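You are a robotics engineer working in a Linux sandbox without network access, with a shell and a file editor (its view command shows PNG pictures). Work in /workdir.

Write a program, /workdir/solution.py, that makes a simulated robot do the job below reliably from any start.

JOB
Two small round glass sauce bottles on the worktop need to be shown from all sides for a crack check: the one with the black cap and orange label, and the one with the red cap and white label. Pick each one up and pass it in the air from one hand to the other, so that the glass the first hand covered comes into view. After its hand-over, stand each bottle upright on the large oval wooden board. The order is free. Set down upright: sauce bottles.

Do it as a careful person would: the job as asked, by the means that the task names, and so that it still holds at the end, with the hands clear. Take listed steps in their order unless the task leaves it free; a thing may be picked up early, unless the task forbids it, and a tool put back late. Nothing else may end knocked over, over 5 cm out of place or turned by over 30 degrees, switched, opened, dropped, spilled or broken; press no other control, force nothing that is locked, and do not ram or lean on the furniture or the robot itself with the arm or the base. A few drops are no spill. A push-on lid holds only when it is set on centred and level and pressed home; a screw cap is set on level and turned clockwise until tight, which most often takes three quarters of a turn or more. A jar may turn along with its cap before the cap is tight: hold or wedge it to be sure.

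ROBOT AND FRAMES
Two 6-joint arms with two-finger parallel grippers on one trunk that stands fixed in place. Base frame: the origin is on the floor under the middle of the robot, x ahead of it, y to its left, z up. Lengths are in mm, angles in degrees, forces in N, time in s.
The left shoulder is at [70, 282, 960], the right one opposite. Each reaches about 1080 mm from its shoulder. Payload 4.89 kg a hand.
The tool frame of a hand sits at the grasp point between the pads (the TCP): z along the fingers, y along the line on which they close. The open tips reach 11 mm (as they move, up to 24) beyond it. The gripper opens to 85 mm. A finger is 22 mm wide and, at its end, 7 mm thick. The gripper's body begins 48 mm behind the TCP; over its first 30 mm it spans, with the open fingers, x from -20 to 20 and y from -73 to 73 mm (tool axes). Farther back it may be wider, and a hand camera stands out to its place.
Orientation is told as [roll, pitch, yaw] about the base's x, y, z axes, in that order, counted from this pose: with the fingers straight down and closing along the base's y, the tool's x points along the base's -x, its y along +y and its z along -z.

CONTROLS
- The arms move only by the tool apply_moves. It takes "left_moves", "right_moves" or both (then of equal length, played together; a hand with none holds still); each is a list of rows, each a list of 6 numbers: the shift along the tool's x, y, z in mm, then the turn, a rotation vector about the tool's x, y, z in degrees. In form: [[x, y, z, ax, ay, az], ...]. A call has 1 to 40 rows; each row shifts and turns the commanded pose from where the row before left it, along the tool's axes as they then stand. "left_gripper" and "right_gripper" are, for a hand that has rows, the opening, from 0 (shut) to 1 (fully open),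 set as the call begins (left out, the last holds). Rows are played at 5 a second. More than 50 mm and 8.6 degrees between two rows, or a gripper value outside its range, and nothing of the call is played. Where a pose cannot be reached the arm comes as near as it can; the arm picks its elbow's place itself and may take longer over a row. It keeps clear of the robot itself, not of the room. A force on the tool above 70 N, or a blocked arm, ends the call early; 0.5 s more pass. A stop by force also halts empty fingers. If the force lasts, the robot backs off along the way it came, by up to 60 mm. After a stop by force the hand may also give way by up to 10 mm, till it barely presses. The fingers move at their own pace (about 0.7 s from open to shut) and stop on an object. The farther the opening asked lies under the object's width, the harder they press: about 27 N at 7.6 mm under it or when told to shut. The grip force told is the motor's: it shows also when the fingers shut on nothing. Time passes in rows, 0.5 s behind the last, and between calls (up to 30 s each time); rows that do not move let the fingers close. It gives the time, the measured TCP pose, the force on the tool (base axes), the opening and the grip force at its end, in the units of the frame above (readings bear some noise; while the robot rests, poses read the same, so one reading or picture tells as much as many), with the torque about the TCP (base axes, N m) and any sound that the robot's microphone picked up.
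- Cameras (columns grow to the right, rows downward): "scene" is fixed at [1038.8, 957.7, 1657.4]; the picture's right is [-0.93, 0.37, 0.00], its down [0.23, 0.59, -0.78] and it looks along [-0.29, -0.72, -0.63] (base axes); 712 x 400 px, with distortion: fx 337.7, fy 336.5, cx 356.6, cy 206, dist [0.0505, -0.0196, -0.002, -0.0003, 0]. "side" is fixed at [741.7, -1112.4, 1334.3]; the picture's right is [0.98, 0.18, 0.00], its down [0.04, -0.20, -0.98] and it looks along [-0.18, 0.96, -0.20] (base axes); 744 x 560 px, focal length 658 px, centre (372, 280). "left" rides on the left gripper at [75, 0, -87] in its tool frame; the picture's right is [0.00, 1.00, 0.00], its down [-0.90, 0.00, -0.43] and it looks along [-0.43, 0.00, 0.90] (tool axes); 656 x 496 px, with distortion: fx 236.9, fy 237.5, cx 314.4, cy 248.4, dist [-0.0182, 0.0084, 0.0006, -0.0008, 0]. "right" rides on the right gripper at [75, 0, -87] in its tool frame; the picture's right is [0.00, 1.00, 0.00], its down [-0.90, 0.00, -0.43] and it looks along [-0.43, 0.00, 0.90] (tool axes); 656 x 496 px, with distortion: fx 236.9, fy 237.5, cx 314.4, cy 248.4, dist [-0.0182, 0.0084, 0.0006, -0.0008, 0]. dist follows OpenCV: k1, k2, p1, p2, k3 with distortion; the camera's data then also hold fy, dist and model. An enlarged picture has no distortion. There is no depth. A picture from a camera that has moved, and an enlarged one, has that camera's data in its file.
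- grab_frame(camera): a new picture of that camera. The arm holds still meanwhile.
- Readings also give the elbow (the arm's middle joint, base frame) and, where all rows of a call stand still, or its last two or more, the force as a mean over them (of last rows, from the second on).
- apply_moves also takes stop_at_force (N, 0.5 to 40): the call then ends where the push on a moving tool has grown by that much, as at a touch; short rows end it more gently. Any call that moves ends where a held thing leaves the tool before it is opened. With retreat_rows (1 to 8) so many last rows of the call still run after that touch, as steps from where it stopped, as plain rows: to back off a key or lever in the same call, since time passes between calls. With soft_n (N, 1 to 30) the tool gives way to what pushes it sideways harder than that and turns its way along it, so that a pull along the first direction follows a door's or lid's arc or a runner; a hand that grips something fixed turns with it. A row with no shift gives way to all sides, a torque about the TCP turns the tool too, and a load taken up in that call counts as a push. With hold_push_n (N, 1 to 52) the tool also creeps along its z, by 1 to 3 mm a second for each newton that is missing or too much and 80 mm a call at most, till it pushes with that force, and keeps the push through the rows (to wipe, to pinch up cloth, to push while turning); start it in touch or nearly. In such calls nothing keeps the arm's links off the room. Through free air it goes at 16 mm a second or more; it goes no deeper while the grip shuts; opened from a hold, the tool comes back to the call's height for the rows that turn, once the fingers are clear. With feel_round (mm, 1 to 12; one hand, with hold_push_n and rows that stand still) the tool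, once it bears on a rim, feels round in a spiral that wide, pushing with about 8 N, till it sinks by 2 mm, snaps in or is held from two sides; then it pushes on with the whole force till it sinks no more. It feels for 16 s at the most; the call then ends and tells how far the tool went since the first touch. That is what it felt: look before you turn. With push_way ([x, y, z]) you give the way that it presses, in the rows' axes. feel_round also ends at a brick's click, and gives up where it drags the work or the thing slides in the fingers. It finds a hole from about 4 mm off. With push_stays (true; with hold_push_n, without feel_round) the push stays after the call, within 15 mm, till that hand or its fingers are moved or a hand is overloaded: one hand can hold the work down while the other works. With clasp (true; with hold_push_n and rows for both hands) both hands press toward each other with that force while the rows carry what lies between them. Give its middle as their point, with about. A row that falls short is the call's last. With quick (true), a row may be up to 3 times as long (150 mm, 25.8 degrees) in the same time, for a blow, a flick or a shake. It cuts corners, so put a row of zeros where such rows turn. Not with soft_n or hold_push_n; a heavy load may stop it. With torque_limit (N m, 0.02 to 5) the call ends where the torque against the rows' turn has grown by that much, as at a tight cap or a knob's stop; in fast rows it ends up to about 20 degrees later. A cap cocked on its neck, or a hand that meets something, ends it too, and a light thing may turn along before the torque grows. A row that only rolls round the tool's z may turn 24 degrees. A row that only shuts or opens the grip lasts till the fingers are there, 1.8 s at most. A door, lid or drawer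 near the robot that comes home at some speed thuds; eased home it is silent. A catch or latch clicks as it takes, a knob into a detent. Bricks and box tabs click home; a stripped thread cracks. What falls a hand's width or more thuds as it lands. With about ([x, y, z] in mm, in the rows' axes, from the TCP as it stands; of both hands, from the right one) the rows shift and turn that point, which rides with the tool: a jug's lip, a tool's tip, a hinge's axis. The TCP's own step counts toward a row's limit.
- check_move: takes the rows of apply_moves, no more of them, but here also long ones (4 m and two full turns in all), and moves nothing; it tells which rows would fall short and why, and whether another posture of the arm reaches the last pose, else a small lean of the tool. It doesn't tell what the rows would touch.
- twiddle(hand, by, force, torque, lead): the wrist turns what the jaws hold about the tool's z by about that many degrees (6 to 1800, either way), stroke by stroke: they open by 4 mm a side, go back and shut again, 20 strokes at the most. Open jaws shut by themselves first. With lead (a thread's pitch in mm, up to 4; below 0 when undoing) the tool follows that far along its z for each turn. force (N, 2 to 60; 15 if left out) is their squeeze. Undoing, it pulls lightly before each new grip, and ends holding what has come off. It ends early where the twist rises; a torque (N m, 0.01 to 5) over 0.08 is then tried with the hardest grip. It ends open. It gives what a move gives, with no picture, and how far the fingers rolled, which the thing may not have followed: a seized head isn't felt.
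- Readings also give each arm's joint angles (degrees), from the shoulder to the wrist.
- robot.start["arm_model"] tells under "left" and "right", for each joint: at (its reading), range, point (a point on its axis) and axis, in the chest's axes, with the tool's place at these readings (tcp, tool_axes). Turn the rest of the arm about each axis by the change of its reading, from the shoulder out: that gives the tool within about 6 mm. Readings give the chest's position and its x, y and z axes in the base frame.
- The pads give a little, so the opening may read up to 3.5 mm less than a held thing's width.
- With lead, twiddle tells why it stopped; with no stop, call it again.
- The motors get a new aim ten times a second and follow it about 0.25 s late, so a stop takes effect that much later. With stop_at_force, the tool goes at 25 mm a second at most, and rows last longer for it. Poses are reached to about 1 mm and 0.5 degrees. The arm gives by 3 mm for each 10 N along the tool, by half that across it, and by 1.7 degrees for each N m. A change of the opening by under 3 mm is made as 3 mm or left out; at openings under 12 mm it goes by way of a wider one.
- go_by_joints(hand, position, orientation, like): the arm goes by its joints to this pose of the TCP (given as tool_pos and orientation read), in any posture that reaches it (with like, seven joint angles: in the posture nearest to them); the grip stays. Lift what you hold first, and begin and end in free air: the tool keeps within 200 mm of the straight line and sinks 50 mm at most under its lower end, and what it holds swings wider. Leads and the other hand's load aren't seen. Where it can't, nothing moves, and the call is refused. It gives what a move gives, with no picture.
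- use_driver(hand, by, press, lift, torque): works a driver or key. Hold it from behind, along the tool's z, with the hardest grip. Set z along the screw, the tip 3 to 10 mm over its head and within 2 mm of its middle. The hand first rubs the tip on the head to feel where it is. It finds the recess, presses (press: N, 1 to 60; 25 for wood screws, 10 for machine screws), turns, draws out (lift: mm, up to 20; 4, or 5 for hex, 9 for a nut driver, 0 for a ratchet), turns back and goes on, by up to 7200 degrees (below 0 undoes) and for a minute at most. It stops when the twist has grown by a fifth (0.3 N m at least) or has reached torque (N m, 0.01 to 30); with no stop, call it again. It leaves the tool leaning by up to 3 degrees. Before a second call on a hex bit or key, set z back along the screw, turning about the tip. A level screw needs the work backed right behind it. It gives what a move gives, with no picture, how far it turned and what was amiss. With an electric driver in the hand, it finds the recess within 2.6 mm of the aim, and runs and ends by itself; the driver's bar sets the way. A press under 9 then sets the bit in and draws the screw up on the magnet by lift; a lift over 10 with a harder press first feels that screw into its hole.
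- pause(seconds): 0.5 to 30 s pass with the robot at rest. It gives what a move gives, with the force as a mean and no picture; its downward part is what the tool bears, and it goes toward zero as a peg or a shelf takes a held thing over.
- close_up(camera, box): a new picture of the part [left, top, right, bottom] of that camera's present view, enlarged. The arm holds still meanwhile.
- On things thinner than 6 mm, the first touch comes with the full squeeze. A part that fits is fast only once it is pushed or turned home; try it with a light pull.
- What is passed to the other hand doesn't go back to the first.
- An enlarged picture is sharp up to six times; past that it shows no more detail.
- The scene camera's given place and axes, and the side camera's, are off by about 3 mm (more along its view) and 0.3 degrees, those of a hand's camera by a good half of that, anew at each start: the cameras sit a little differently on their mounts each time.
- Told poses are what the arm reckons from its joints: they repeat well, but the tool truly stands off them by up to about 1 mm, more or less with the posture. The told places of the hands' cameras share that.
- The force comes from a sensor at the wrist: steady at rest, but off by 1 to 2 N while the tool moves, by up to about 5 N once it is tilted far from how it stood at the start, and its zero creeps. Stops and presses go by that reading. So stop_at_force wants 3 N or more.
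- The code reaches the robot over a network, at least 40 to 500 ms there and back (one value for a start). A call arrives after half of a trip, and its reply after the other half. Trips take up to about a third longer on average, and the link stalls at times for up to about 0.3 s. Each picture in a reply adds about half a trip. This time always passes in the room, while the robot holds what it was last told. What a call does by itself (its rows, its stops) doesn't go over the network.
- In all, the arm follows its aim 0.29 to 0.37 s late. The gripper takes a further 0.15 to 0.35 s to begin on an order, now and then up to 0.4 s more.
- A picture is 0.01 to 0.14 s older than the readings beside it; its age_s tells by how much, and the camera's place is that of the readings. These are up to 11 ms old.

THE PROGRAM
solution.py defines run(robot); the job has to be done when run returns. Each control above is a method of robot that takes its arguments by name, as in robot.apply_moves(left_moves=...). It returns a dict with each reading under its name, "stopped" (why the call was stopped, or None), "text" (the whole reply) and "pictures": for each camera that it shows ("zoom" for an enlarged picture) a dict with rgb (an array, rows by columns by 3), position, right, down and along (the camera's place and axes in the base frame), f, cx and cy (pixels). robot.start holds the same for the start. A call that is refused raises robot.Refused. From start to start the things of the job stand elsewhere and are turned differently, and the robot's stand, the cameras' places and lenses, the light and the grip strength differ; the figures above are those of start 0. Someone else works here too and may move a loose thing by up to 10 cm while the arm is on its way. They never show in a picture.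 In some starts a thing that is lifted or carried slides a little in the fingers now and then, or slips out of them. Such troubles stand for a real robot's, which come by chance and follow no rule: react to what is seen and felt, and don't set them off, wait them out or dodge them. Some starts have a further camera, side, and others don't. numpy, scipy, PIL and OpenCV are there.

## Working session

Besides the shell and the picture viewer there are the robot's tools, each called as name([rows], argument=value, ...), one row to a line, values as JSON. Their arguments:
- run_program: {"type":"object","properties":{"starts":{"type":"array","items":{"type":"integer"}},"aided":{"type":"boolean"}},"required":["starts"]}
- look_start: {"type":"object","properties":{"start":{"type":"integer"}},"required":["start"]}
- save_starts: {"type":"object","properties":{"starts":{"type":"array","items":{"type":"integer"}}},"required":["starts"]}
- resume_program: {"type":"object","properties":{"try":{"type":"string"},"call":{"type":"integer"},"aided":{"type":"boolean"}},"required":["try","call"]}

Start 0 reads:
time_s: 0.0
left_tool_pos: [462.7, 316.0, 1241.1]
left_orientation: [0.0, 0.0, 0.0]
left_contact_force: [0.0, 0.0, 0.0]
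left_torque: [0.0, 0.0, 0.0]
left_grip_width: 85.1
left_gripper_force: 0.0
left_joint angles: [-4.3, -11.4, 0.0, 85.6, 74.3, 90.0, -4.4]
left_elbow: [-23.1, 406.9, 1376.9]
right_tool_pos: [378.5, -592.2, 1228.4]
right_orientation: [0.0, -0.1, 0.0]
right_contact_force: [0.0, 0.0, 0.0]
right_torque: [0.0, 0.0, 0.0]
right_grip_width: 85.1
right_gripper_force: 0.1
right_joint angles: [-50.2, -19.3, 0.0, 93.2, 73.9, 90.0, -50.2]
right_elbow: [-24.9, -308.0, 1360.9]
chest position: [-0.1, -0.0, 959.9]
chest axes: [[1.0, 0.0, 0.0], [0.0, 1.0, 0.0], [0.0, 0.0, 1.0]]
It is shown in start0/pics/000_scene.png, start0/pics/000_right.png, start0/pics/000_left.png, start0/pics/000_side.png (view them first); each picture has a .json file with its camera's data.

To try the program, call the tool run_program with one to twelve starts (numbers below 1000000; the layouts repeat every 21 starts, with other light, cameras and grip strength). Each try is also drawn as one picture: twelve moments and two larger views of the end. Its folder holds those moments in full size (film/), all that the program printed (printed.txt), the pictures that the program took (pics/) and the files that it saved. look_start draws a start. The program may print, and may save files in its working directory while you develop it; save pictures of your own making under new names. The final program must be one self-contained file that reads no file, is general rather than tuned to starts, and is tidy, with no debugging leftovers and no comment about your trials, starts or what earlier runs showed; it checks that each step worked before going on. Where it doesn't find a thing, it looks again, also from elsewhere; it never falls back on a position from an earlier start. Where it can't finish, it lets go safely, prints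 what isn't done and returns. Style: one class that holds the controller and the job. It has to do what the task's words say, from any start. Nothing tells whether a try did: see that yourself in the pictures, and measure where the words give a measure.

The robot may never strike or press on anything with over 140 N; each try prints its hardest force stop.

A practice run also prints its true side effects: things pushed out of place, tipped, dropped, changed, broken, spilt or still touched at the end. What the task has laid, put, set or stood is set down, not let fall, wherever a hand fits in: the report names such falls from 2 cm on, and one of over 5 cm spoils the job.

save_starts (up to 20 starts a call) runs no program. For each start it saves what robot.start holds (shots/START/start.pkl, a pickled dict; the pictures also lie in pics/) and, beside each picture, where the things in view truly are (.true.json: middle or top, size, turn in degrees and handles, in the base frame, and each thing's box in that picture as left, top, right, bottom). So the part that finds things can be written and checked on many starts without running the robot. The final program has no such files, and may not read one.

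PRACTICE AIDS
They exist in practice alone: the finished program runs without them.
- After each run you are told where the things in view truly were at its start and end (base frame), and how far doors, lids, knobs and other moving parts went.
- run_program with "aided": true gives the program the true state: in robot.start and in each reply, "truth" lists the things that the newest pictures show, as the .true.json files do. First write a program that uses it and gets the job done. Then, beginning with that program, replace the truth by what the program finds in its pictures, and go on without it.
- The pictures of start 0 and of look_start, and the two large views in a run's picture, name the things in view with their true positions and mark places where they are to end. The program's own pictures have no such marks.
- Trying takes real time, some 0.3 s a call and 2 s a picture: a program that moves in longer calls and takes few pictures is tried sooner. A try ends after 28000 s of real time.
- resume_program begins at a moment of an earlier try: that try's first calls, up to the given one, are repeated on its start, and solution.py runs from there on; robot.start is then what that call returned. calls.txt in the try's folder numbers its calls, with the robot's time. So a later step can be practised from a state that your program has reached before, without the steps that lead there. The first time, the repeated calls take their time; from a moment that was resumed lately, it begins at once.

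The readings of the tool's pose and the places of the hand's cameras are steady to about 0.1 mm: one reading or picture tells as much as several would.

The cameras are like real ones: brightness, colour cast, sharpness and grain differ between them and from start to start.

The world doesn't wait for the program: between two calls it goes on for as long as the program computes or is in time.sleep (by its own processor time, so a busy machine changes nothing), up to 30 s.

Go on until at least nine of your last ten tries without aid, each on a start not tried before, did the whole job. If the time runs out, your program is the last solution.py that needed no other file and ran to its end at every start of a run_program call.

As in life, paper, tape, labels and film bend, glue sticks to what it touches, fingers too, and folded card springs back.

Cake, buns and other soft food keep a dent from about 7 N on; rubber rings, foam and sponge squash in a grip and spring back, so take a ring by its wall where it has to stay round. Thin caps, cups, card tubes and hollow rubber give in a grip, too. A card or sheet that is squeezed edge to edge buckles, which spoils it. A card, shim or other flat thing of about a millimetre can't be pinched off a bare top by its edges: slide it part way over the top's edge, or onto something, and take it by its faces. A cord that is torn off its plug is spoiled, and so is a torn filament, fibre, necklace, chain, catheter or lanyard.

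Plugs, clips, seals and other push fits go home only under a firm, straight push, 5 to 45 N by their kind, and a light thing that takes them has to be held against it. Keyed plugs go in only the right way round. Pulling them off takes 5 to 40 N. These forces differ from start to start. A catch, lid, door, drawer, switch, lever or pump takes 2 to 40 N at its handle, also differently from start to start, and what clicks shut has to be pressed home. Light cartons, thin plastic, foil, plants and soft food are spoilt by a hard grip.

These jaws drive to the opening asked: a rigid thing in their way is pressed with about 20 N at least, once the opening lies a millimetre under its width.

```bash
cd /workdir; ls -laR . | head -50; for f in start0/pics/*.json; do echo $f; cat $f; echo; done; nproc; python3 -V; pip list 2>/dev/null | head -50
```

```text
.:
total 16
drwxr-xr-x  4 agent agent 4096 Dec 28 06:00 .
drwxr-xr-x 22 root  root  4096 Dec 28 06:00 ..
drwxr-xr-x  2 agent agent 4096 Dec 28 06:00 pics
drwxr-xr-x  3 agent agent 4096 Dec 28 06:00 start0

./pics:
total 8
drwxr-xr-x 2 agent agent 4096 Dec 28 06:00 .
drwxr-xr-x 4 agent agent 4096 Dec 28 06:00 ..

./start0:
total 12
drwxr-xr-x 3 agent agent 4096 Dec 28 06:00 .
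drwxr-xr-x 4 agent agent 4096 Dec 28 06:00 ..
drwxr-xr-x 2 agent agent 4096 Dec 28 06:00 pics

./start0/pics:
total 1780
drwxr-xr-x 2 agent agent   4096 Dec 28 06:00 .
drwxr-xr-x 3 agent agent   4096 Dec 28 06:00 ..
-rw-r--r-- 1 agent agent    274 Jan  1  1970 000_left.json
-rw-r--r-- 1 agent agent 424470 Jan  1  1970 000_left.png
-rw-r--r-- 1 agent agent    274 Jan  1  1970 000_right.json
-rw-r--r-- 1 agent agent 462798 Jan  1  1970 000_right.png
-rw-r--r-- 1 agent agent    274 Jan  1  1970 000_scene.json
-rw-r--r-- 1 agent agent 413278 Jan  1  1970 000_scene.png
-rw-r--r-- 1 agent agent    196 Jan  1  1970 000_side.json
-rw-r--r-- 1 agent agent 493527 Jan  1  1970 000_side.png
start0/pics/000_left.json
{"position": [387.6, 316.0, 1327.0], "right": [0.0003, 1.0, -0.0003], "down": [0.9029, -0.0001, 0.4298], "along": [0.4298, -0.0005, -0.9029], "f": 236.9, "cx": 314.4, "cy": 248.4, "fy": 237.5, "dist": [-0.0182, 0.0084, 0.0006, -0.0008, 0], "model": "radial", "age_s": 0.107}
start0/pics/000_right.json
{"position": [303.5, -591.6, 1316.0], "right": [-0.0008, 1.0, -0.001], "down": [0.9026, 0.0012, 0.4306], "along": [0.4306, -0.0005, -0.9026], "f": 236.9, "cx": 314.4, "cy": 248.4, "fy": 237.5, "dist": [-0.0182, 0.0084, 0.0006, -0.0008, 0], "model": "radial", "age_s": 0.096}
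start0/pics/000_scene.json
{"position": [1038.8, 957.7, 1657.4], "right": [-0.9295, 0.3688, 0.0], "down": [0.2327, 0.5867, -0.7757], "along": [-0.286, -0.721, -0.6311], "f": 337.7, "cx": 356.6, "cy": 206.0, "fy": 336.5, "dist": [0.0505, -0.0196, -0.002, -0.0003, 0], "model": "radial", "age_s": 0.124}
start0/pics/000_side.json
{"position": [741.7, -1112.4, 1334.3], "right": [0.9835, 0.1808, 0.0], "down": [0.0369, -0.201, -0.9789], "along": [-0.1769, 0.9628, -0.2043], "f": 657.6, "cx": 372.0, "cy": 280.0, "age_s": 0.113}
2
Python 3.13.15
```

View /workdir/start0/pics/000_scene.png

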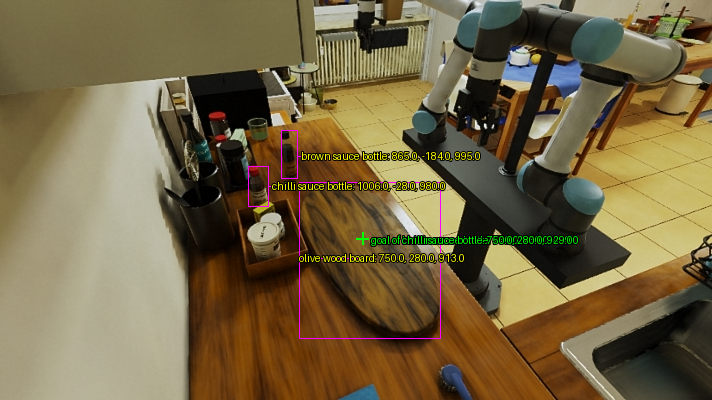

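View /workdir/start0/pics/000_right.png

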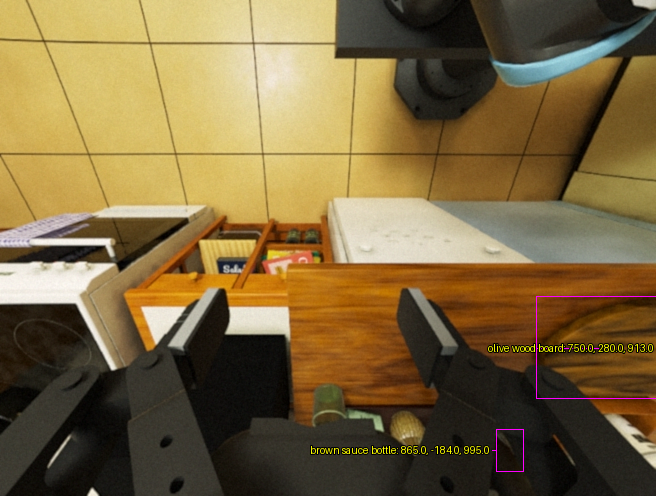

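View /workdir/start0/pics/000_left.png

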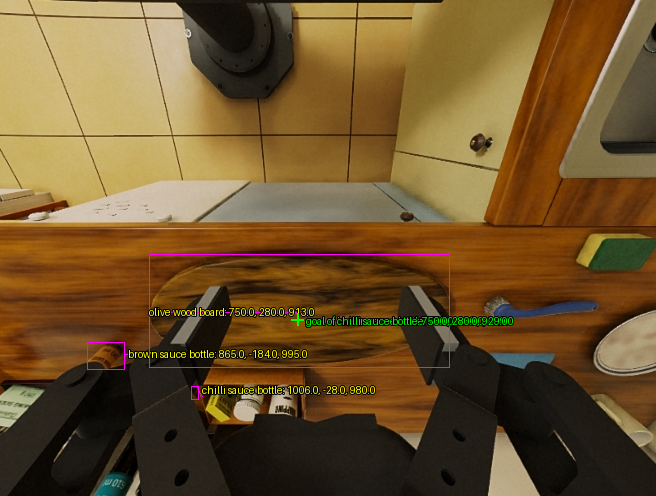

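View /workdir/start0/pics/000_side.png

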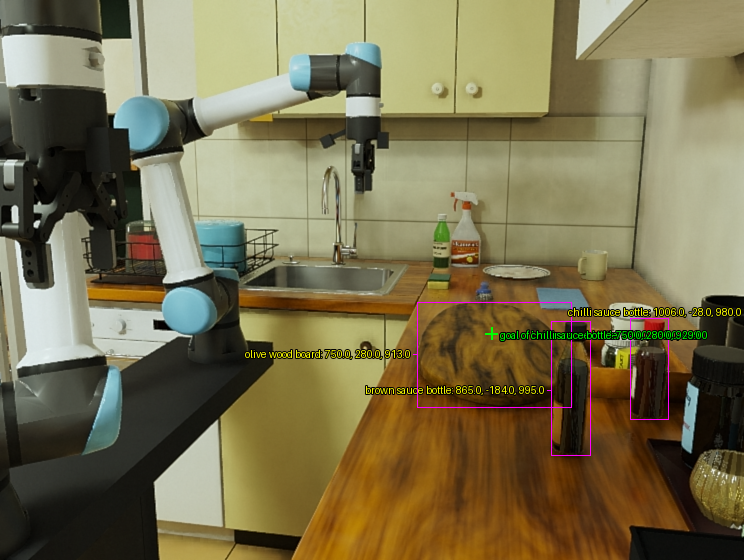

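save_starts(starts=[0,1,2,3,4,5,6,7,8,9,10,11,12,13,14,15,16,17,18,19])

```text
shots/0: start.pkl, pics/000_scene.true.json, pics/000_right.true.json, pics/000_left.true.json, pics/000_side.true.json
shots/1: start.pkl, pics/000_scene.true.json, pics/000_right.true.json, pics/000_left.true.json, pics/000_side.true.json
shots/2: start.pkl, pics/000_scene.true.json, pics/000_right.true.json, pics/000_left.true.json, pics/000_side.true.json
shots/3: start.pkl, pics/000_scene.true.json, pics/000_right.true.json, pics/000_left.true.json, pics/000_side.true.json
shots/4: start.pkl, pics/000_scene.true.json, pics/000_right.true.json, pics/000_left.true.json, pics/000_side.true.json
shots/5: start.pkl, pics/000_scene.true.json, pics/000_right.true.json, pics/000_left.true.json, pics/000_side.true.json
shots/6: start.pkl, pics/000_scene.true.json, pics/000_right.true.json, pics/000_left.true.json, pics/000_side.true.json
shots/7: start.pkl, pics/000_scene.true.json, pics/000_right.true.json, pics/000_left.true.json, pics/000_side.true.json
shots/8: start.pkl, pics/000_scene.true.json, pics/000_right.true.json, pics/000_left.true.json, pics/000_side.true.json
shots/9: start.pkl, pics/000_scene.true.json, pics/000_right.true.json, pics/000_left.true.json, pics/000_side.true.json
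shots/10: start.pkl, pics/000_scene.true.json, pics/000_right.true.json, pics/000_left.true.json, pics/000_side.true.json
shots/11: start.pkl, pics/000_scene.true.json, pics/000_right.true.json, pics/000_left.true.json, pics/000_side.true.json
shots/12: start.pkl, pics/000_scene.true.json, pics/000_right.true.json, pics/000_left.true.json, pics/000_side.true.json
shots/13: start.pkl, pics/000_scene.true.json, pics/000_right.true.json, pics/000_left.true.json, pics/000_side.true.json
shots/14: start.pkl, pics/000_scene.true.json, pics/000_right.true.json, pics/000_left.true.json, pics/000_side.true.json
shots/15: start.pkl, pics/000_scene.true.json, pics/000_right.true.json, pics/000_left.true.json, pics/000_side.true.json
shots/16: start.pkl, pics/000_scene.true.json, pics/000_right.true.json, pics/000_left.true.json, pics/000_side.true.json
shots/17: start.pkl, pics/000_scene.true.json, pics/000_right.true.json, pics/000_left.true.json, pics/000_side.true.json
shots/18: start.pkl, pics/000_scene.true.json, pics/000_right.true.json, pics/000_left.true.json, pics/000_side.true.json
shots/19: start.pkl, pics/000_scene.true.json, pics/000_right.true.json, pics/000_left.true.json, pics/000_side.true.json
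```

```bash
cd /workdir; python3 -c "
import numpy, scipy, cv2, PIL
print(numpy.__version__, scipy.__version__, cv2.__version__, PIL.__version__)
"; python3 -c "import matplotlib" ; python3 -c "import sklearn"; python3 -c "import torch"; free -g; which gcc g++
```

```text
2.3.5 1.16.1 4.12.0 12.3.0
               total        used        free      shared  buff/cache   available
Mem:               3           0           3           0           0           3
Swap:              0           0           0Traceback (most recent call last):
  File "<string>", line 1, in <module>
    import matplotlib
ModuleNotFoundError: No module named 'matplotlib'
Traceback (most recent call last):
  File "<string>", line 1, in <module>
    import sklearn
ModuleNotFoundError: No module named 'sklearn'
Traceback (most recent call last):
  File "<string>", line 1, in <module>
    import torch
ModuleNotFoundError: No module named 'torch'
which: no gcc in (/usr/local/sbin:/usr/local/bin:/usr/sbin:/usr/bin:/sbin:/bin)
which: no g++ in (/usr/local/sbin:/usr/local/bin:/usr/sbin:/usr/bin:/sbin:/bin)
```

```bash
cd /workdir; ls shots/0 shots/0/pics; cat shots/0/pics/*.true.json; python3 -c "
import pickle
d=pickle.load(open('shots/0/start.pkl','rb'))
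for k,v in d.items():
    if k=='pictures':
        for c,p in v.items(): print(c,{a:(b if a!='rgb' else b.shape) for a,b in p.items()})
    else: print(k,':',v)
"
```

```text
shots/0:
pics
start.pkl

shots/0/pics:
000_left.json
000_left.png
000_left.true.json
000_right.json
000_right.png
000_right.true.json
000_scene.json
000_scene.png
000_scene.true.json
000_side.json
000_side.png
000_side.true.json
{"time_s": 0.0, "things": [{"name": "brown sauce bottle", "centre": [865.0, -184.0, 995.0], "size": [46.0, 46.0, 190.0], "yaw": -145.0, "tilt": 0, "foot_top_z": [900.0, 1090.0], "box": [87, 342, 124, 369]}, {"name": "olive wood board", "centre": [750.0, 280.0, 913.0], "size": [305.0, 660.0, 26.0], "yaw": -177.0, "tilt": 0, "foot_top_z": [900.0, 926.0], "box": [149, 254, 449, 367]}, {"name": "chilli sauce bottle", "centre": [1006.0, -28.0, 980.0], "size": [50.0, 50.0, 160.0], "yaw": -179.0, "tilt": 0, "foot_top_z": [900.0, 1060.0], "box": [191, 386, 198, 399]}]}{"time_s": 0.0, "things": [{"name": "brown sauce bottle", "centre": [865.0, -184.0, 995.0], "size": [46.0, 46.0, 190.0], "yaw": -145.0, "tilt": 0, "foot_top_z": [900.0, 1090.0], "box": [496, 429, 523, 471]}, {"name": "olive wood board", "centre": [750.0, 280.0, 913.0], "size": [305.0, 660.0, 26.0], "yaw": -177.0, "tilt": 0, "foot_top_z": [900.0, 926.0], "box": [536, 296, 661, 398]}, {"name": "chilli sauce bottle", "centre": [1006.0, -28.0, 980.0], "size": [50.0, 50.0, 160.0], "yaw": -179.0, "tilt": 0, "foot_top_z": [900.0, 1060.0]}]}{"time_s": 0.0, "things": [{"name": "brown sauce bottle", "centre": [865.0, -184.0, 995.0], "size": [46.0, 46.0, 190.0], "yaw": -145.0, "tilt": 0, "foot_top_z": [900.0, 1090.0], "box": [281, 130, 297, 178]}, {"name": "olive wood board", "centre": [750.0, 280.0, 913.0], "size": [305.0, 660.0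, 26.0], "yaw": -177.0, "tilt": 0, "foot_top_z": [900.0, 926.0], "box": [299, 182, 440, 338]}, {"name": "chilli sauce bottle", "centre": [1006.0, -28.0, 980.0], "size": [50.0, 50.0, 160.0], "yaw": -179.0, "tilt": 0, "foot_top_z": [900.0, 1060.0], "box": [248, 166, 268, 206]}]}{"time_s": 0.0, "things": [{"name": "brown sauce bottle", "centre": [865.0, -184.0, 995.0], "size": [46.0, 46.0, 190.0], "yaw": -145.0, "tilt": 0, "foot_top_z": [900.0, 1090.0], "box": [551, 321, 590, 455]}, {"name": "olive wood board", "centre": [750.0, 280.0, 913.0], "size": [305.0, 660.0, 26.0], "yaw": -177.0, "tilt": 0, "foot_top_z": [900.0, 926.0], "box": [417, 302, 571, 407]}, {"name": "chilli sauce bottle", "centre": [1006.0, -28.0, 980.0], "size": [50.0, 50.0, 160.0], "yaw": -179.0, "tilt": 0, "foot_top_z": [900.0, 1060.0], "box": [630, 318, 668, 419]}]}stopped : None
text : time_s: 0.0
left_tool_pos: [462.7, 316.0, 1241.1]
left_orientation: [0.0, 0.0, 0.0]
left_contact_force: [0.0, 0.0, 0.0]
left_torque: [0.0, 0.0, 0.0]
left_grip_width: 85.1
left_gripper_force: 0.0
left_joint angles: [-4.3, -11.4, 0.0, 85.6, 74.3, 90.0, -4.4]
left_elbow: [-23.1, 406.9, 1376.9]
right_tool_pos: [378.5, -592.2, 1228.4]
right_orientation: [0.0, -0.1, 0.0]
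right_contact_force: [0.0, 0.0, 0.0]
right_torque: [0.0, 0.0, 0.0]
right_grip_width: 85.1
right_gripper_force: 0.1
right_joint angles: [-50.2, -19.3, 0.0, 93.2, 73.9, 90.0, -50.2]
right_elbow: [-24.9, -308.0, 1360.9]
chest position: [-0.1, -0.0, 959.9]
chest axes: [[1.0, 0.0, 0.0], [0.0, 1.0, 0.0], [0.0, 0.0, 1.0]]
time_s : 0.0
left_tool_pos : [462.7, 316.0, 1241.1]
left_orientation : [0.0, 0.0, 0.0]
left_contact_force : [0.0, 0.0, 0.0]
left_torque : [0.0, 0.0, 0.0]
left_grip_width : 85.1
left_gripper_force : 0.0
left_joint angles : [-4.3, -11.4, 0.0, 85.6, 74.3, 90.0, -4.4]
left_elbow : [-23.1, 406.9, 1376.9]
right_tool_pos : [378.5, -592.2, 1228.4]
right_orientation : [0.0, -0.1, 0.0]
right_contact_force : [0.0, 0.0, 0.0]
right_torque : [0.0, 0.0, 0.0]
right_grip_width : 85.1
right_gripper_force : 0.1
right_joint angles : [-50.2, -19.3, 0.0, 93.2, 73.9, 90.0, -50.2]
right_elbow : [-24.9, -308.0, 1360.9]
chest position : [-0.1, -0.0, 959.9]
chest axes : [[1.0, 0.0, 0.0], [0.0, 1.0, 0.0], [0.0, 0.0, 1.0]]
scene {'position': array([1038.8,  957.7, 1657.4]), 'right': array([-0.9295,  0.3688,  0.    ]), 'down': array([ 0.2327,  0.5867, -0.7757]), 'along': array([-0.286 , -0.721 , -0.6311]), 'f': 337.7, 'cx': 356.6, 'cy': 206.0, 'fy': 336.5, 'dist': array([ 0.0505, -0.0196, -0.002 , -0.0003,  0.    ]), 'model': 'radial', 'age_s': 0.124, 'rgb': (400, 712, 3)}
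right {'position': array([ 303.5, -591.6, 1316. ]), 'right': array([-8.e-04,  1.e+00, -1.e-03]), 'down': array([0.9026, 0.0012, 0.4306]), 'along': array([ 4.306e-01, -5.000e-04, -9.026e-01]), 'f': 236.9, 'cx': 314.4, 'cy': 248.4, 'fy': 237.5, 'dist': array([-0.0182,  0.0084,  0.0006, -0.0008,  0.    ]), 'model': 'radial', 'age_s': 0.096, 'rgb': (496, 656, 3)}
left {'position': array([ 387.6,  316. , 1327. ]), 'right': array([ 3.e-04,  1.e+00, -3.e-04]), 'down': array([ 9.029e-01, -1.000e-04,  4.298e-01]), 'along': array([ 4.298e-01, -5.000e-04, -9.029e-01]), 'f': 236.9, 'cx': 314.4, 'cy': 248.4, 'fy': 237.5, 'dist': array([-0.0182,  0.0084,  0.0006, -0.0008,  0.    ]), 'model': 'radial', 'age_s': 0.107, 'rgb': (496, 656, 3)}
side {'position': array([  741.7, -1112.4,  1334.3]), 'right': array([0.9835, 0.1808, 0.    ]), 'down': array([ 0.0369, -0.201 , -0.9789]), 'along': array([-0.1769,  0.9628, -0.2043]), 'f': 657.6, 'cx': 372.0, 'cy': 280.0, 'age_s': 0.113, 'rgb': (560, 744, 3)}
arm_model : {'left': {'at': [-4.34, -11.36, 0.0, 85.63, 74.31, 89.99, -4.37], 'range': [[-170.0, 170.0], [-95.0, 112.0], [0.0, 0.0], [2.0, 164.0], [-66.0, 273.0], [-170.0, 170.0], [-175.0, 175.0]], 'point': [[60.0, 420.0, 0.0], [70.4, 282.4, 0.0], [70.4, 282.4, 0.0], [-22.9, 406.7, 416.7], [353.3, 435.2, 522.9], [362.9, 308.6, 522.9], [462.7, 316.1, 423.0]], 'axis': [[0.0, 0.0, -1.0], [-0.0756, 0.9971, 0.0], [0.0, 0.0, 0.0], [-0.0756, 0.9971, 0.0], [0.0756, -0.9971, 0.0], [0.9971, 0.0756, 0.0006], [-0.0006, 0.0001, 1.0]], 'slides': [False, False, False, False, False, False, False], 'tcp': [462.8, 316.1, 280.9], 'tool_axes': [[-1.0, 0.0006, -0.0006], [0.0006, 1.0, -0.0001], [0.0006, -0.0001, -1.0]]}, 'right': {'at': [-50.18, -19.32, 0.0, 93.18, 73.93, 89.96, -50.22], 'range': [[-170.0, 170.0], [-95.0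, 112.0], [0.0, 0.0], [2.0, 164.0], [-66.0, 273.0], [-170.0, 170.0], [-175.0, 175.0]], 'point': [[60.0, -420.0, 0.0], [166.0, -331.6, 0.0], [166.0, -331.6, 0.0], [-24.7, -307.5, 401.1], [216.5, -596.7, 510.1], [314.0, -515.4, 510.1], [378.2, -592.3, 410.2]], 'axis': [[0.0, 0.0, 1.0], [0.7681, 0.6404, 0.0], [0.0, 0.0, 0.0], [0.7681, 0.6404, 0.0], [-0.7681, -0.6404, 0.0], [-0.6404, 0.768, -0.0013], [0.0014, -0.0006, -1.0]], 'slides': [False, False, False, False, False, False, False], 'tcp': [378.4, -592.4, 268.1], 'tool_axes': [[-1.0, -0.0007, -0.0014], [-0.0007, 1.0, -0.0006], [0.0014, -0.0006, -1.0]]}}
```

save_starts(starts=[20,21,22,23,24,25,26,27,28,29,30,31,32,33,34,35,36,37,38,39])

```text
shots/20: start.pkl, pics/000_scene.true.json, pics/000_right.true.json, pics/000_left.true.json, pics/000_side.true.json
shots/21: start.pkl, pics/000_scene.true.json, pics/000_right.true.json, pics/000_left.true.json, pics/000_side.true.json
shots/22: start.pkl, pics/000_scene.true.json, pics/000_right.true.json, pics/000_left.true.json, pics/000_side.true.json
shots/23: start.pkl, pics/000_scene.true.json, pics/000_right.true.json, pics/000_left.true.json, pics/000_side.true.json
shots/24: start.pkl, pics/000_scene.true.json, pics/000_right.true.json, pics/000_left.true.json, pics/000_side.true.json
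shots/25: start.pkl, pics/000_scene.true.json, pics/000_right.true.json, pics/000_left.true.json, pics/000_side.true.json
shots/26: start.pkl, pics/000_scene.true.json, pics/000_right.true.json, pics/000_left.true.json, pics/000_side.true.json
shots/27: start.pkl, pics/000_scene.true.json, pics/000_right.true.json, pics/000_left.true.json, pics/000_side.true.json
shots/28: start.pkl, pics/000_scene.true.json, pics/000_right.true.json, pics/000_left.true.json, pics/000_side.true.json
shots/29: start.pkl, pics/000_scene.true.json, pics/000_right.true.json, pics/000_left.true.json, pics/000_side.true.json
shots/30: start.pkl, pics/000_scene.true.json, pics/000_right.true.json, pics/000_left.true.json, pics/000_side.true.json
shots/31: start.pkl, pics/000_scene.true.json, pics/000_right.true.json, pics/000_left.true.json, pics/000_side.true.json
shots/32: start.pkl, pics/000_scene.true.json, pics/000_right.true.json, pics/000_left.true.json, pics/000_side.true.json
shots/33: start.pkl, pics/000_scene.true.json, pics/000_right.true.json, pics/000_left.true.json, pics/000_side.true.json
shots/34: start.pkl, pics/000_scene.true.json, pics/000_right.true.json, pics/000_left.true.json, pics/000_side.true.json
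shots/35: start.pkl, pics/000_scene.true.json, pics/000_right.true.json, pics/000_left.true.json, pics/000_side.true.json
shots/36: start.pkl, pics/000_scene.true.json, pics/000_right.true.json, pics/000_left.true.json, pics/000_side.true.json
shots/37: start.pkl, pics/000_scene.true.json, pics/000_right.true.json, pics/000_left.true.json, pics/000_side.true.json
shots/38: start.pkl, pics/000_scene.true.json, pics/000_right.true.json, pics/000_left.true.json, pics/000_side.true.json
shots/39: start.pkl, pics/000_scene.true.json, pics/000_right.true.json, pics/000_left.true.json, pics/000_side.true.json
```

```bash
cd /workdir; cat > summ.py <<'E'
import pickle,json,glob,os,sys
import numpy as np
for s in sorted(map(int,os.listdir('shots'))):
    d=pickle.load(open(f'shots/{s}/start.pkl','rb'))
    th={}
    for f in glob.glob(f'shots/{s}/pics/*.true.json'):
        for t in json.load(open(f))['things']: th[t['name']]=t
    o=f'{s:3d} '
    for n in sorted(th):
        t=th[n]; o+=f"{n[:5]} {[int(x) for x in t['centre']]} {[int(x) for x in t['size']]} {t['yaw']:.0f} | "
    print(o)
    print('      L',d['left_tool_pos'],d['left_orientation'],'R',d['right_tool_pos'],d['right_orientation'],'chest',d['chest position'],'scene',d['pictures']['scene']['position'],d['pictures']['scene']['f'],'side' in d['pictures'] and d['pictures']['side']['position'])
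E
python3 summ.py
```

```text
  0 brown [865, -184, 995] [46, 46, 190] -145 | chill [1006, -28, 980] [50, 50, 160] -179 | olive [750, 280, 913] [305, 660, 26] -177 | 
      L [462.7, 316.0, 1241.1] [0.0, 0.0, 0.0] R [378.5, -592.2, 1228.4] [0.0, -0.1, 0.0] chest [-0.1, -0.0, 959.9] scene [1038.8  957.7 1657.4] 337.7 [  741.7 -1112.4  1334.3]
  1 brown [832, -121, 995] [46, 46, 190] -125 | chill [1024, -73, 980] [50, 50, 160] -92 | olive [704, 261, 913] [305, 660, 26] 2 | 
      L [594.9, 325.0, 1156.8] [0.0, 0.0, -0.1] R [516.9, -216.5, 1202.8] [0.0, 0.0, 0.0] chest [0.0, 0.0, 960.1] scene [1043.9  949.7 1545.4] 404.5 [ 833.3 -667.  1451.5]
  2 brown [940, -211, 995] [46, 46, 190] -165 | chill [1026, -128, 980] [50, 50, 160] 52 | olive [767, 184, 913] [305, 660, 26] -179 | 
      L [520.0, 209.7, 1158.7] [0.0, 0.0, 0.0] R [389.1, -612.9, 1186.9] [0.0, 0.0, 0.0] chest [-0.1, 0.1, 960.1] scene [1087.4  814.7 1694.6] 346.3 [ 150.9  856.5 1392.2]
  3 brown [942, -104, 995] [46, 46, 190] -164 | chill [1056, -66, 980] [50, 50, 160] -170 | olive [695, 233, 913] [305, 660, 26] -6 | 
      L [514.1, 223.3, 1193.1] [0.0, 0.0, 0.0] R [529.6, -183.4, 1179.7] [0.0, 0.0, 0.0] chest [0.3, 0.1, 960.0] scene [ 479.7  674.1 1806.6] 441.8 [ 263.5 -521.2 1322.2]
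  4 brown [966, -395, 995] [46, 46, 190] 140 | chill [1018, -151, 980] [50, 50, 160] 97 | olive [748, -18, 913] [305, 660, 26] -2 | 
      L [453.0, 142.3, 1195.5] [0.0, 0.0, 0.0] R [483.8, -284.2, 1226.0] [0.0, 0.0, -0.1] chest [0.0, -0.2, 960.0] scene [ 821.7  746.8 2036.1] 512.0 [1129.5 -835.8 1288.6]
  5 brown [899, -374, 995] [46, 46, 190] 42 | chill [972, -198, 980] [50, 50, 160] 62 | olive [744, 141, 913] [305, 660, 26] -1 | 
      L [443.3, 168.8, 1221.3] [0.0, 0.0, 0.0] R [616.2, -393.3, 1157.0] [-0.1, 0.0, 0.0] chest [-0.0, 0.0, 959.9] scene [ 959.2  832.1 1559.6] 372.1 [   1.4 1102.7 1281.6]
  6 brown [1067, -201, 995] [46, 46, 190] -148 | chill [991, -201, 980] [50, 50, 160] 85 | olive [800, 180, 913] [305, 660, 26] -177 | 
      L [517.7, 215.0, 1205.8] [0.0, 0.0, 0.0] R [594.3, -328.3, 1160.8] [0.0, 0.1, 0.0] chest [-0.1, -0.1, 959.9] scene [ 972.9  752.6 1731.2] 352.4 [ 903.3 -803.2 1325.2]
  7 brown [934, -226, 995] [46, 46, 190] 140 | chill [1017, -142, 980] [50, 50, 160] -72 | olive [750, 180, 913] [305, 660, 26] -177 | 
      L [512.8, 226.8, 1208.6] [0.0, 0.0, -0.1] R [521.0, -206.7, 1201.8] [0.0, 0.0, 0.0] chest [-0.2, -0.1, 960.0] scene [ 987.1  794.4 1653.9] 365.2 [ 299.4  827.2 1393.2]
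  8 brown [1022, -77, 995] [46, 46, 190] 170 | chill [953, -159, 980] [50, 50, 160] -57 | olive [760, 306, 913] [305, 660, 26] -173 | 
      L [494.9, 263.2, 1218.7] [0.0, 0.1, -0.1] R [379.6, -591.0, 1247.5] [0.0, 0.0, 0.0] chest [0.0, 0.0, 960.1] scene [ 337.1 -802.3 1826.9] 542.1 [ 682.  1185.8 1289. ]
  9 brown [903, -176, 995] [46, 46, 190] -79 | chill [971, -88, 980] [50, 50, 160] -144 | olive [750, 230, 913] [305, 660, 26] -177 | 
      L [484.6, 282.0, 1254.5] [0.0, 0.0, 0.0] R [383.0, -601.3, 1181.8] [0.0, 0.0, 0.0] chest [-0.0, -0.1, 960.0] scene [ 560.9  701.8 1938.4] 439.8 [1120.9 -991.6 1436.5]
 10 brown [887, -156, 995] [46, 46, 190] -125 | chill [1011, -67, 980] [50, 50, 160] -24 | olive [750, 230, 913] [305, 660, 26] -177 | 
      L [499.7, 254.0, 1232.0] [0.0, 0.0, 0.0] R [384.7, -598.1, 1197.6] [0.0, 0.0, -0.1] chest [0.1, -0.1, 960.0] scene [ 757.5  794.6 1875.3] 325.1 [ 956.5 1053.7 1356.4]
 11 brown [932, -252, 995] [46, 46, 190] -29 | chill [965, -147, 980] [50, 50, 160] -81 | olive [750, 230, 913] [305, 660, 26] -177 | 
      L [567.3, 211.5, 1155.8] [0.0, 0.0, 0.0] R [556.0, -231.1, 1192.0] [0.0, 0.1, -0.1] chest [-0.0, -0.1, 960.0] scene [ 969.6  816.4 1705. ] 353.5 [  54.4 -920.2 1320.2]
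 12 brown [987, -41, 995] [46, 46, 190] 46 | chill [930, -175, 980] [50, 50, 160] 36 | olive [714, 303, 913] [305, 660, 26] 177 | 
      L [412.9, 233.0, 1260.9] [0.0, 0.0, -0.1] R [457.2, -125.9, 1223.3] [0.0, 0.0, 0.0] chest [-0.1, -0.1, 960.2] scene [ 834.1  760.5 1844. ] 333.0 [-110.2 -739.  1339.3]
 13 brown [882, -114, 995] [46, 46, 190] -77 | chill [961, -97, 980] [50, 50, 160] -91 | olive [750, 280, 913] [305, 660, 26] -177 | 
      L [524.2, 349.8, 1163.1] [0.0, -0.1, 0.0] R [453.3, -138.7, 1217.7] [0.0, 0.0, 0.0] chest [0.1, -0.1, 960.0] scene [1038.9  863.7 1698.5] 351.6 [ 454.1 -629.7 1286.9]
 14 brown [870, -194, 995] [46, 46, 190] 29 | chill [998, -107, 980] [50, 50, 160] -114 | olive [750, 230, 913] [305, 660, 26] -177 | 
      L [501.8, 249.4, 1162.9] [0.0, 0.1, 0.1] R [518.7, -212.0, 1188.9] [0.0, 0.0, 0.0] chest [-0.2, -0.0, 960.0] scene [1084.2  904.9 1537.7] 393.8 [ 875.5 -702.2 1346.3]
 15 brown [892, -271, 995] [46, 46, 190] -138 | chill [984, -162, 980] [50, 50, 160] 113 | olive [741, 221, 913] [305, 660, 26] 2 | 
      L [421.5, 216.7, 1250.8] [0.0, -0.1, -0.1] R [377.9, -617.1, 1247.0] [0.0, 0.0, 0.0] chest [-0.1, 0.0, 960.0] scene [ 350.9 -898.2 1738.2] 542.1 [  847.1 -1106.7  1423.1]
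 16 brown [986, -171, 995] [46, 46, 190] -43 | chill [909, -308, 980] [50, 50, 160] 74 | olive [707, 228, 913] [305, 660, 26] -179 | 
      L [427.3, 207.0, 1259.7] [0.0, 0.0, 0.0] R [500.0, -254.0, 1161.1] [0.0, 0.0, -0.1] chest [0.1, -0.2, 959.9] scene [ 236.2  686.4 1674.2] 493.7 [ 972.  -765.1 1367.4]
 17 brown [852, -253, 995] [46, 46, 190] 59 | chill [989, -178, 980] [50, 50, 160] -102 | olive [719, 151, 913] [305, 660, 26] 176 | 
      L [510.2, 230.4, 1200.0] [0.0, 0.1, -0.2] R [363.4, -632.7, 1250.0] [-0.1, 0.1, -0.3] chest [0.2, 0.1, 960.0] scene [ 339.8  709.9 1812.8] 542.1 [  543.7 -1085.6  1538.3]
 18 brown [961, -167, 995] [46, 46, 190] 103 | chill [935, -239, 980] [50, 50, 160] 161 | olive [750, 180, 913] [305, 660, 26] -177 | 
      L [555.3, 278.5, 1161.6] [0.0, 0.0, 0.0] R [525.5, -195.5, 1187.9] [0.0, -0.1, -0.1] chest [0.1, -0.1, 959.7] scene [ 324.2 -853.1 1772.8] 542.1 [1101.8 -684.9 1319.5]
 19 brown [915, -243, 995] [46, 46, 190] 31 | chill [1050, -75, 980] [50, 50, 160] -110 | olive [682, 188, 913] [305, 660, 26] -177 | 
      L [529.5, 183.3, 1154.9] [0.0, 0.1, -0.1] R [515.4, -220.0, 1214.8] [0.0, 0.0, -0.1] chest [0.0, 0.0, 960.0] scene [ 698.9  711.3 1763.6] 348.2 [ 242.7 -579.8 1283.1]
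 20 brown [1006, -117, 995] [46, 46, 190] 176 | chill [885, -212, 980] [50, 50, 160] -77 | olive [750, 230, 913] [305, 660, 26] -177 | 
      L [501.5, 250.3, 1206.9] [0.0, 0.0, -0.1] R [362.6, -614.8, 1246.0] [0.0, 0.0, 0.0] chest [-0.1, -0.0, 960.1] scene [  928.1 -1264.5  1895.2] 542.1 [  40.6  901.7 1256.8]
 21 brown [865, -184, 995] [46, 46, 190] -145 | chill [1006, -28, 980] [50, 50, 160] -179 | olive [750, 280, 913] [305, 660, 26] -177 | 
      L [509.9, 233.6, 1212.0] [-0.1, -0.1, 0.0] R [563.2, -211.8, 1159.2] [0.0, 0.0, 0.0] chest [0.1, -0.0, 960.0] scene [ 845.8  879.1 1714.3] 347.4 [ 984.3 -666.2 1327.2]
 22 brown [832, -121, 995] [46, 46, 190] -125 | chill [1024, -73, 980] [50, 50, 160] -92 | olive [704, 261, 913] [305, 660, 26] 2 | 
      L [486.4, 279.4, 1256.6] [-0.1, -0.1, 0.0] R [442.5, -168.3, 1235.9] [0.0, 0.0, 0.1] chest [0.0, -0.0, 960.0] scene [ 299.9  734.7 1760.9] 517.3 [ 863.8 -726.8 1236.5]
 23 brown [940, -211, 995] [46, 46, 190] -165 | chill [1026, -128, 980] [50, 50, 160] 52 | olive [767, 184, 913] [305, 660, 26] -179 | 
      L [514.0, 222.8, 1163.0] [0.0, 0.0, -0.1] R [372.0, -618.4, 1232.8] [0.0, 0.0, 0.0] chest [-0.1, 0.0, 960.0] scene [ 544.3  723.4 1894. ] 465.5 [1100.8  927.8 1500. ]
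 24 brown [942, -104, 995] [46, 46, 190] -164 | chill [1056, -66, 980] [50, 50, 160] -170 | olive [695, 233, 913] [305, 660, 26] -6 | 
      L [493.4, 266.5, 1211.8] [0.0, 0.0, 0.0] R [444.5, -165.6, 1252.8] [0.0, 0.0, 0.0] chest [-0.0, 0.1, 960.1] scene [ 965.3  920.5 1709.9] 381.6 [ 588.5 -716.4 1321.9]
 25 brown [966, -395, 995] [46, 46, 190] 140 | chill [1018, -151, 980] [50, 50, 160] 97 | olive [748, -18, 913] [305, 660, 26] -2 | 
      L [382.6, 66.0, 1246.9] [0.0, 0.0, 0.0] R [483.7, -283.2, 1200.2] [0.0, 0.0, -0.1] chest [-0.1, -0.1, 960.0] scene [ 764.6  710.4 1572.2] 396.5 [1117.4 -828.2 1333.2]
 26 brown [899, -374, 995] [46, 46, 190] 42 | chill [972, -198, 980] [50, 50, 160] 62 | olive [744, 141, 913] [305, 660, 26] -1 | 
      L [460.0, 115.9, 1216.2] [0.0, 0.0, 0.0] R [479.9, -290.5, 1200.8] [0.0, 0.0, -0.1] chest [-0.0, 0.1, 960.0] scene [ 731.6  669.9 1800.1] 334.0 [ 183.2  750.4 1392.1]
 27 brown [1067, -201, 995] [46, 46, 190] -148 | chill [991, -201, 980] [50, 50, 160] 85 | olive [800, 180, 913] [305, 660, 26] -177 | 
      L [522.9, 203.6, 1173.2] [0.0, 0.0, 0.0] R [500.5, -253.1, 1152.1] [0.1, 0.0, 0.0] chest [-0.0, -0.1, 960.0] scene [ 817.2  765.5 1788.5] 376.6 [1080.6 1009.5 1285.4]
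 28 brown [934, -226, 995] [46, 46, 190] 140 | chill [1017, -142, 980] [50, 50, 160] -72 | olive [750, 180, 913] [305, 660, 26] -177 | 
      L [572.6, 247.7, 1166.7] [0.0, -0.1, 0.0] R [386.2, -616.3, 1184.2] [0.0, 0.0, -0.2] chest [0.0, -0.1, 960.0] scene [ 950.7 -975.8 1664. ] 542.1 [ -98.3 -763.1 1347.9]
 29 brown [1022, -77, 995] [46, 46, 190] 170 | chill [953, -159, 980] [50, 50, 160] -57 | olive [760, 306, 913] [305, 660, 26] -173 | 
      L [497.4, 257.8, 1173.6] [0.0, 0.0, -0.1] R [460.6, -113.2, 1179.0] [0.0, -0.1, 0.0] chest [0.1, -0.2, 960.0] scene [ 374.6  879.8 1663.6] 512.3 [1178.1 1020.5 1389.8]
 30 brown [903, -176, 995] [46, 46, 190] -79 | chill [971, -88, 980] [50, 50, 160] -144 | olive [750, 230, 913] [305, 660, 26] -177 | 
      L [563.2, 211.3, 1175.4] [0.0, 0.1, 0.0] R [446.6, -160.4, 1229.2] [-0.1, 0.0, 0.1] chest [-0.0, -0.1, 960.3] scene [ 620.8  720.8 1822. ] 397.4 [ 813.8 -700.7 1308.1]
 31 brown [887, -156, 995] [46, 46, 190] -125 | chill [1011, -67, 980] [50, 50, 160] -24 | olive [750, 230, 913] [305, 660, 26] -177 | 
      L [433.7, 192.0, 1248.4] [0.0, 0.0, 0.0] R [370.1, -604.8, 1226.5] [0.0, 0.0, 0.0] chest [0.1, -0.1, 960.0] scene [  919.3 -1313.4  1796.3] 542.1 [1030.   984.4 1525.3]
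 32 brown [932, -252, 995] [46, 46, 190] -29 | chill [965, -147, 980] [50, 50, 160] -81 | olive [750, 230, 913] [305, 660, 26] -177 | 
      L [514.3, 222.7, 1156.3] [0.0, 0.0, -0.1] R [394.9, -608.8, 1168.8] [0.0, 0.0, -0.1] chest [0.0, 0.1, 959.8] scene [ 598.7  799.8 1839.7] 407.8 [ 273.7  987.8 1309. ]
 33 brown [987, -41, 995] [46, 46, 190] 46 | chill [930, -175, 980] [50, 50, 160] 36 | olive [714, 303, 913] [305, 660, 26] 177 | 
      L [550.2, 330.1, 1196.2] [0.0, 0.1, 0.0] R [380.2, -589.3, 1247.6] [0.0, 0.0, -0.1] chest [-0.1, 0.2, 959.9] scene [ 247.3 -720.2 1856.5] 542.1 [1129.6 -974.4 1492.9]
 34 brown [882, -114, 995] [46, 46, 190] -77 | chill [961, -97, 980] [50, 50, 160] -91 | olive [750, 280, 913] [305, 660, 26] -177 | 
      L [508.2, 338.5, 1175.5] [0.0, 0.0, -0.1] R [537.1, -159.3, 1171.1] [0.1, 0.0, -0.1] chest [-0.1, 0.1, 959.9] scene [1025.4  967.  1538.7] 391.7 [ 818.4 -658.2 1270.6]
 35 brown [870, -194, 995] [46, 46, 190] 29 | chill [998, -107, 980] [50, 50, 160] -114 | olive [750, 230, 913] [305, 660, 26] -177 | 
      L [433.2, 192.5, 1254.7] [0.0, 0.1, 0.0] R [375.2, -606.9, 1260.6] [-0.1, -0.2, 0.1] chest [0.0, -0.1, 959.8] scene [   75.9 -1063.6  1957.1] 542.1 [  894.5 -1099.   1418.4]
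 36 brown [892, -271, 995] [46, 46, 190] -138 | chill [984, -162, 980] [50, 50, 160] 113 | olive [741, 221, 913] [305, 660, 26] 2 | 
      L [528.7, 186.0, 1184.5] [0.0, 0.0, -0.1] R [513.0, -225.2, 1219.4] [0.0, 0.0, 0.0] chest [-0.0, 0.0, 960.1] scene [ 331.6  766.7 1628.5] 508.8 [  984.3 -1046.4  1566.9]
 37 brown [986, -171, 995] [46, 46, 190] -43 | chill [909, -308, 980] [50, 50, 160] 74 | olive [707, 228, 913] [305, 660, 26] -179 | 
      L [505.5, 241.9, 1198.0] [0.0, 0.0, -0.1] R [431.2, -197.4, 1232.6] [0.0, 0.0, -0.1] chest [-0.0, -0.0, 960.0] scene [ 360.9  786.9 1654.2] 456.6 [ 231.8 -672.8 1308. ]
 38 brown [852, -253, 995] [46, 46, 190] 59 | chill [989, -178, 980] [50, 50, 160] -102 | olive [719, 151, 913] [305, 660, 26] 176 | 
      L [525.5, 196.8, 1201.3] [0.1, -0.2, -0.3] R [366.0, -631.1, 1235.3] [-0.1, 0.0, 0.2] chest [0.0, -0.2, 959.9] scene [  642.7 -1003.8  1699.8] 542.1 [ 895.1 1011.  1274.6]
 39 brown [961, -167, 995] [46, 46, 190] 103 | chill [935, -239, 980] [50, 50, 160] 161 | olive [750, 180, 913] [305, 660, 26] -177 | 
      L [449.3, 151.9, 1205.9] [0.0, 0.0, -0.1] R [520.4, -208.5, 1201.4] [0.0, 0.0, -0.1] chest [-0.1, 0.1, 959.9] scene [1022.4 1102.9 1845. ] 540.0 [ 987.1 -730.7 1316.1]
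```

```bash
cd /workdir; mkdir -p my; cat > sheet.py <<'E'
import cv2,sys,numpy as np
def sheet(files,cols,out,scale=1.0,labels=None):
    ims=[cv2.imread(f) if isinstance(f,str) else f for f in files]
    h=max(i.shape[0] for i in ims); w=max(i.shape[1] for i in ims)
    rows=(len(ims)+cols-1)//cols
    S=np.zeros((rows*h,cols*w,3),np.uint8)
    for k,i in enumerate(ims):
        r,c=divmod(k,cols); S[r*h:r*h+i.shape[0],c*w:c*w+i.shape[1]]=i
        if labels: cv2.putText(S,str(labels[k]),(c*w+5,r*h+22),0,0.7,(0,255,0),2)
    if scale!=1: S=cv2.resize(S,None,fx=scale,fy=scale,interpolation=cv2.INTER_AREA if scale<1 else cv2.INTER_CUBIC)
    cv2.imwrite(out,S)
E
python3 -c "
from sheet import *
sheet([f'shots/{s}/pics/000_scene.png' for s in range(12)],3,'my/s1.png',0.9,list(range(12)))
sheet([f'shots/{s}/pics/000_side.png' for s in range(12)],4,'my/s2.png',0.66,list(range(12)))
"
```

```text
(no output)
```

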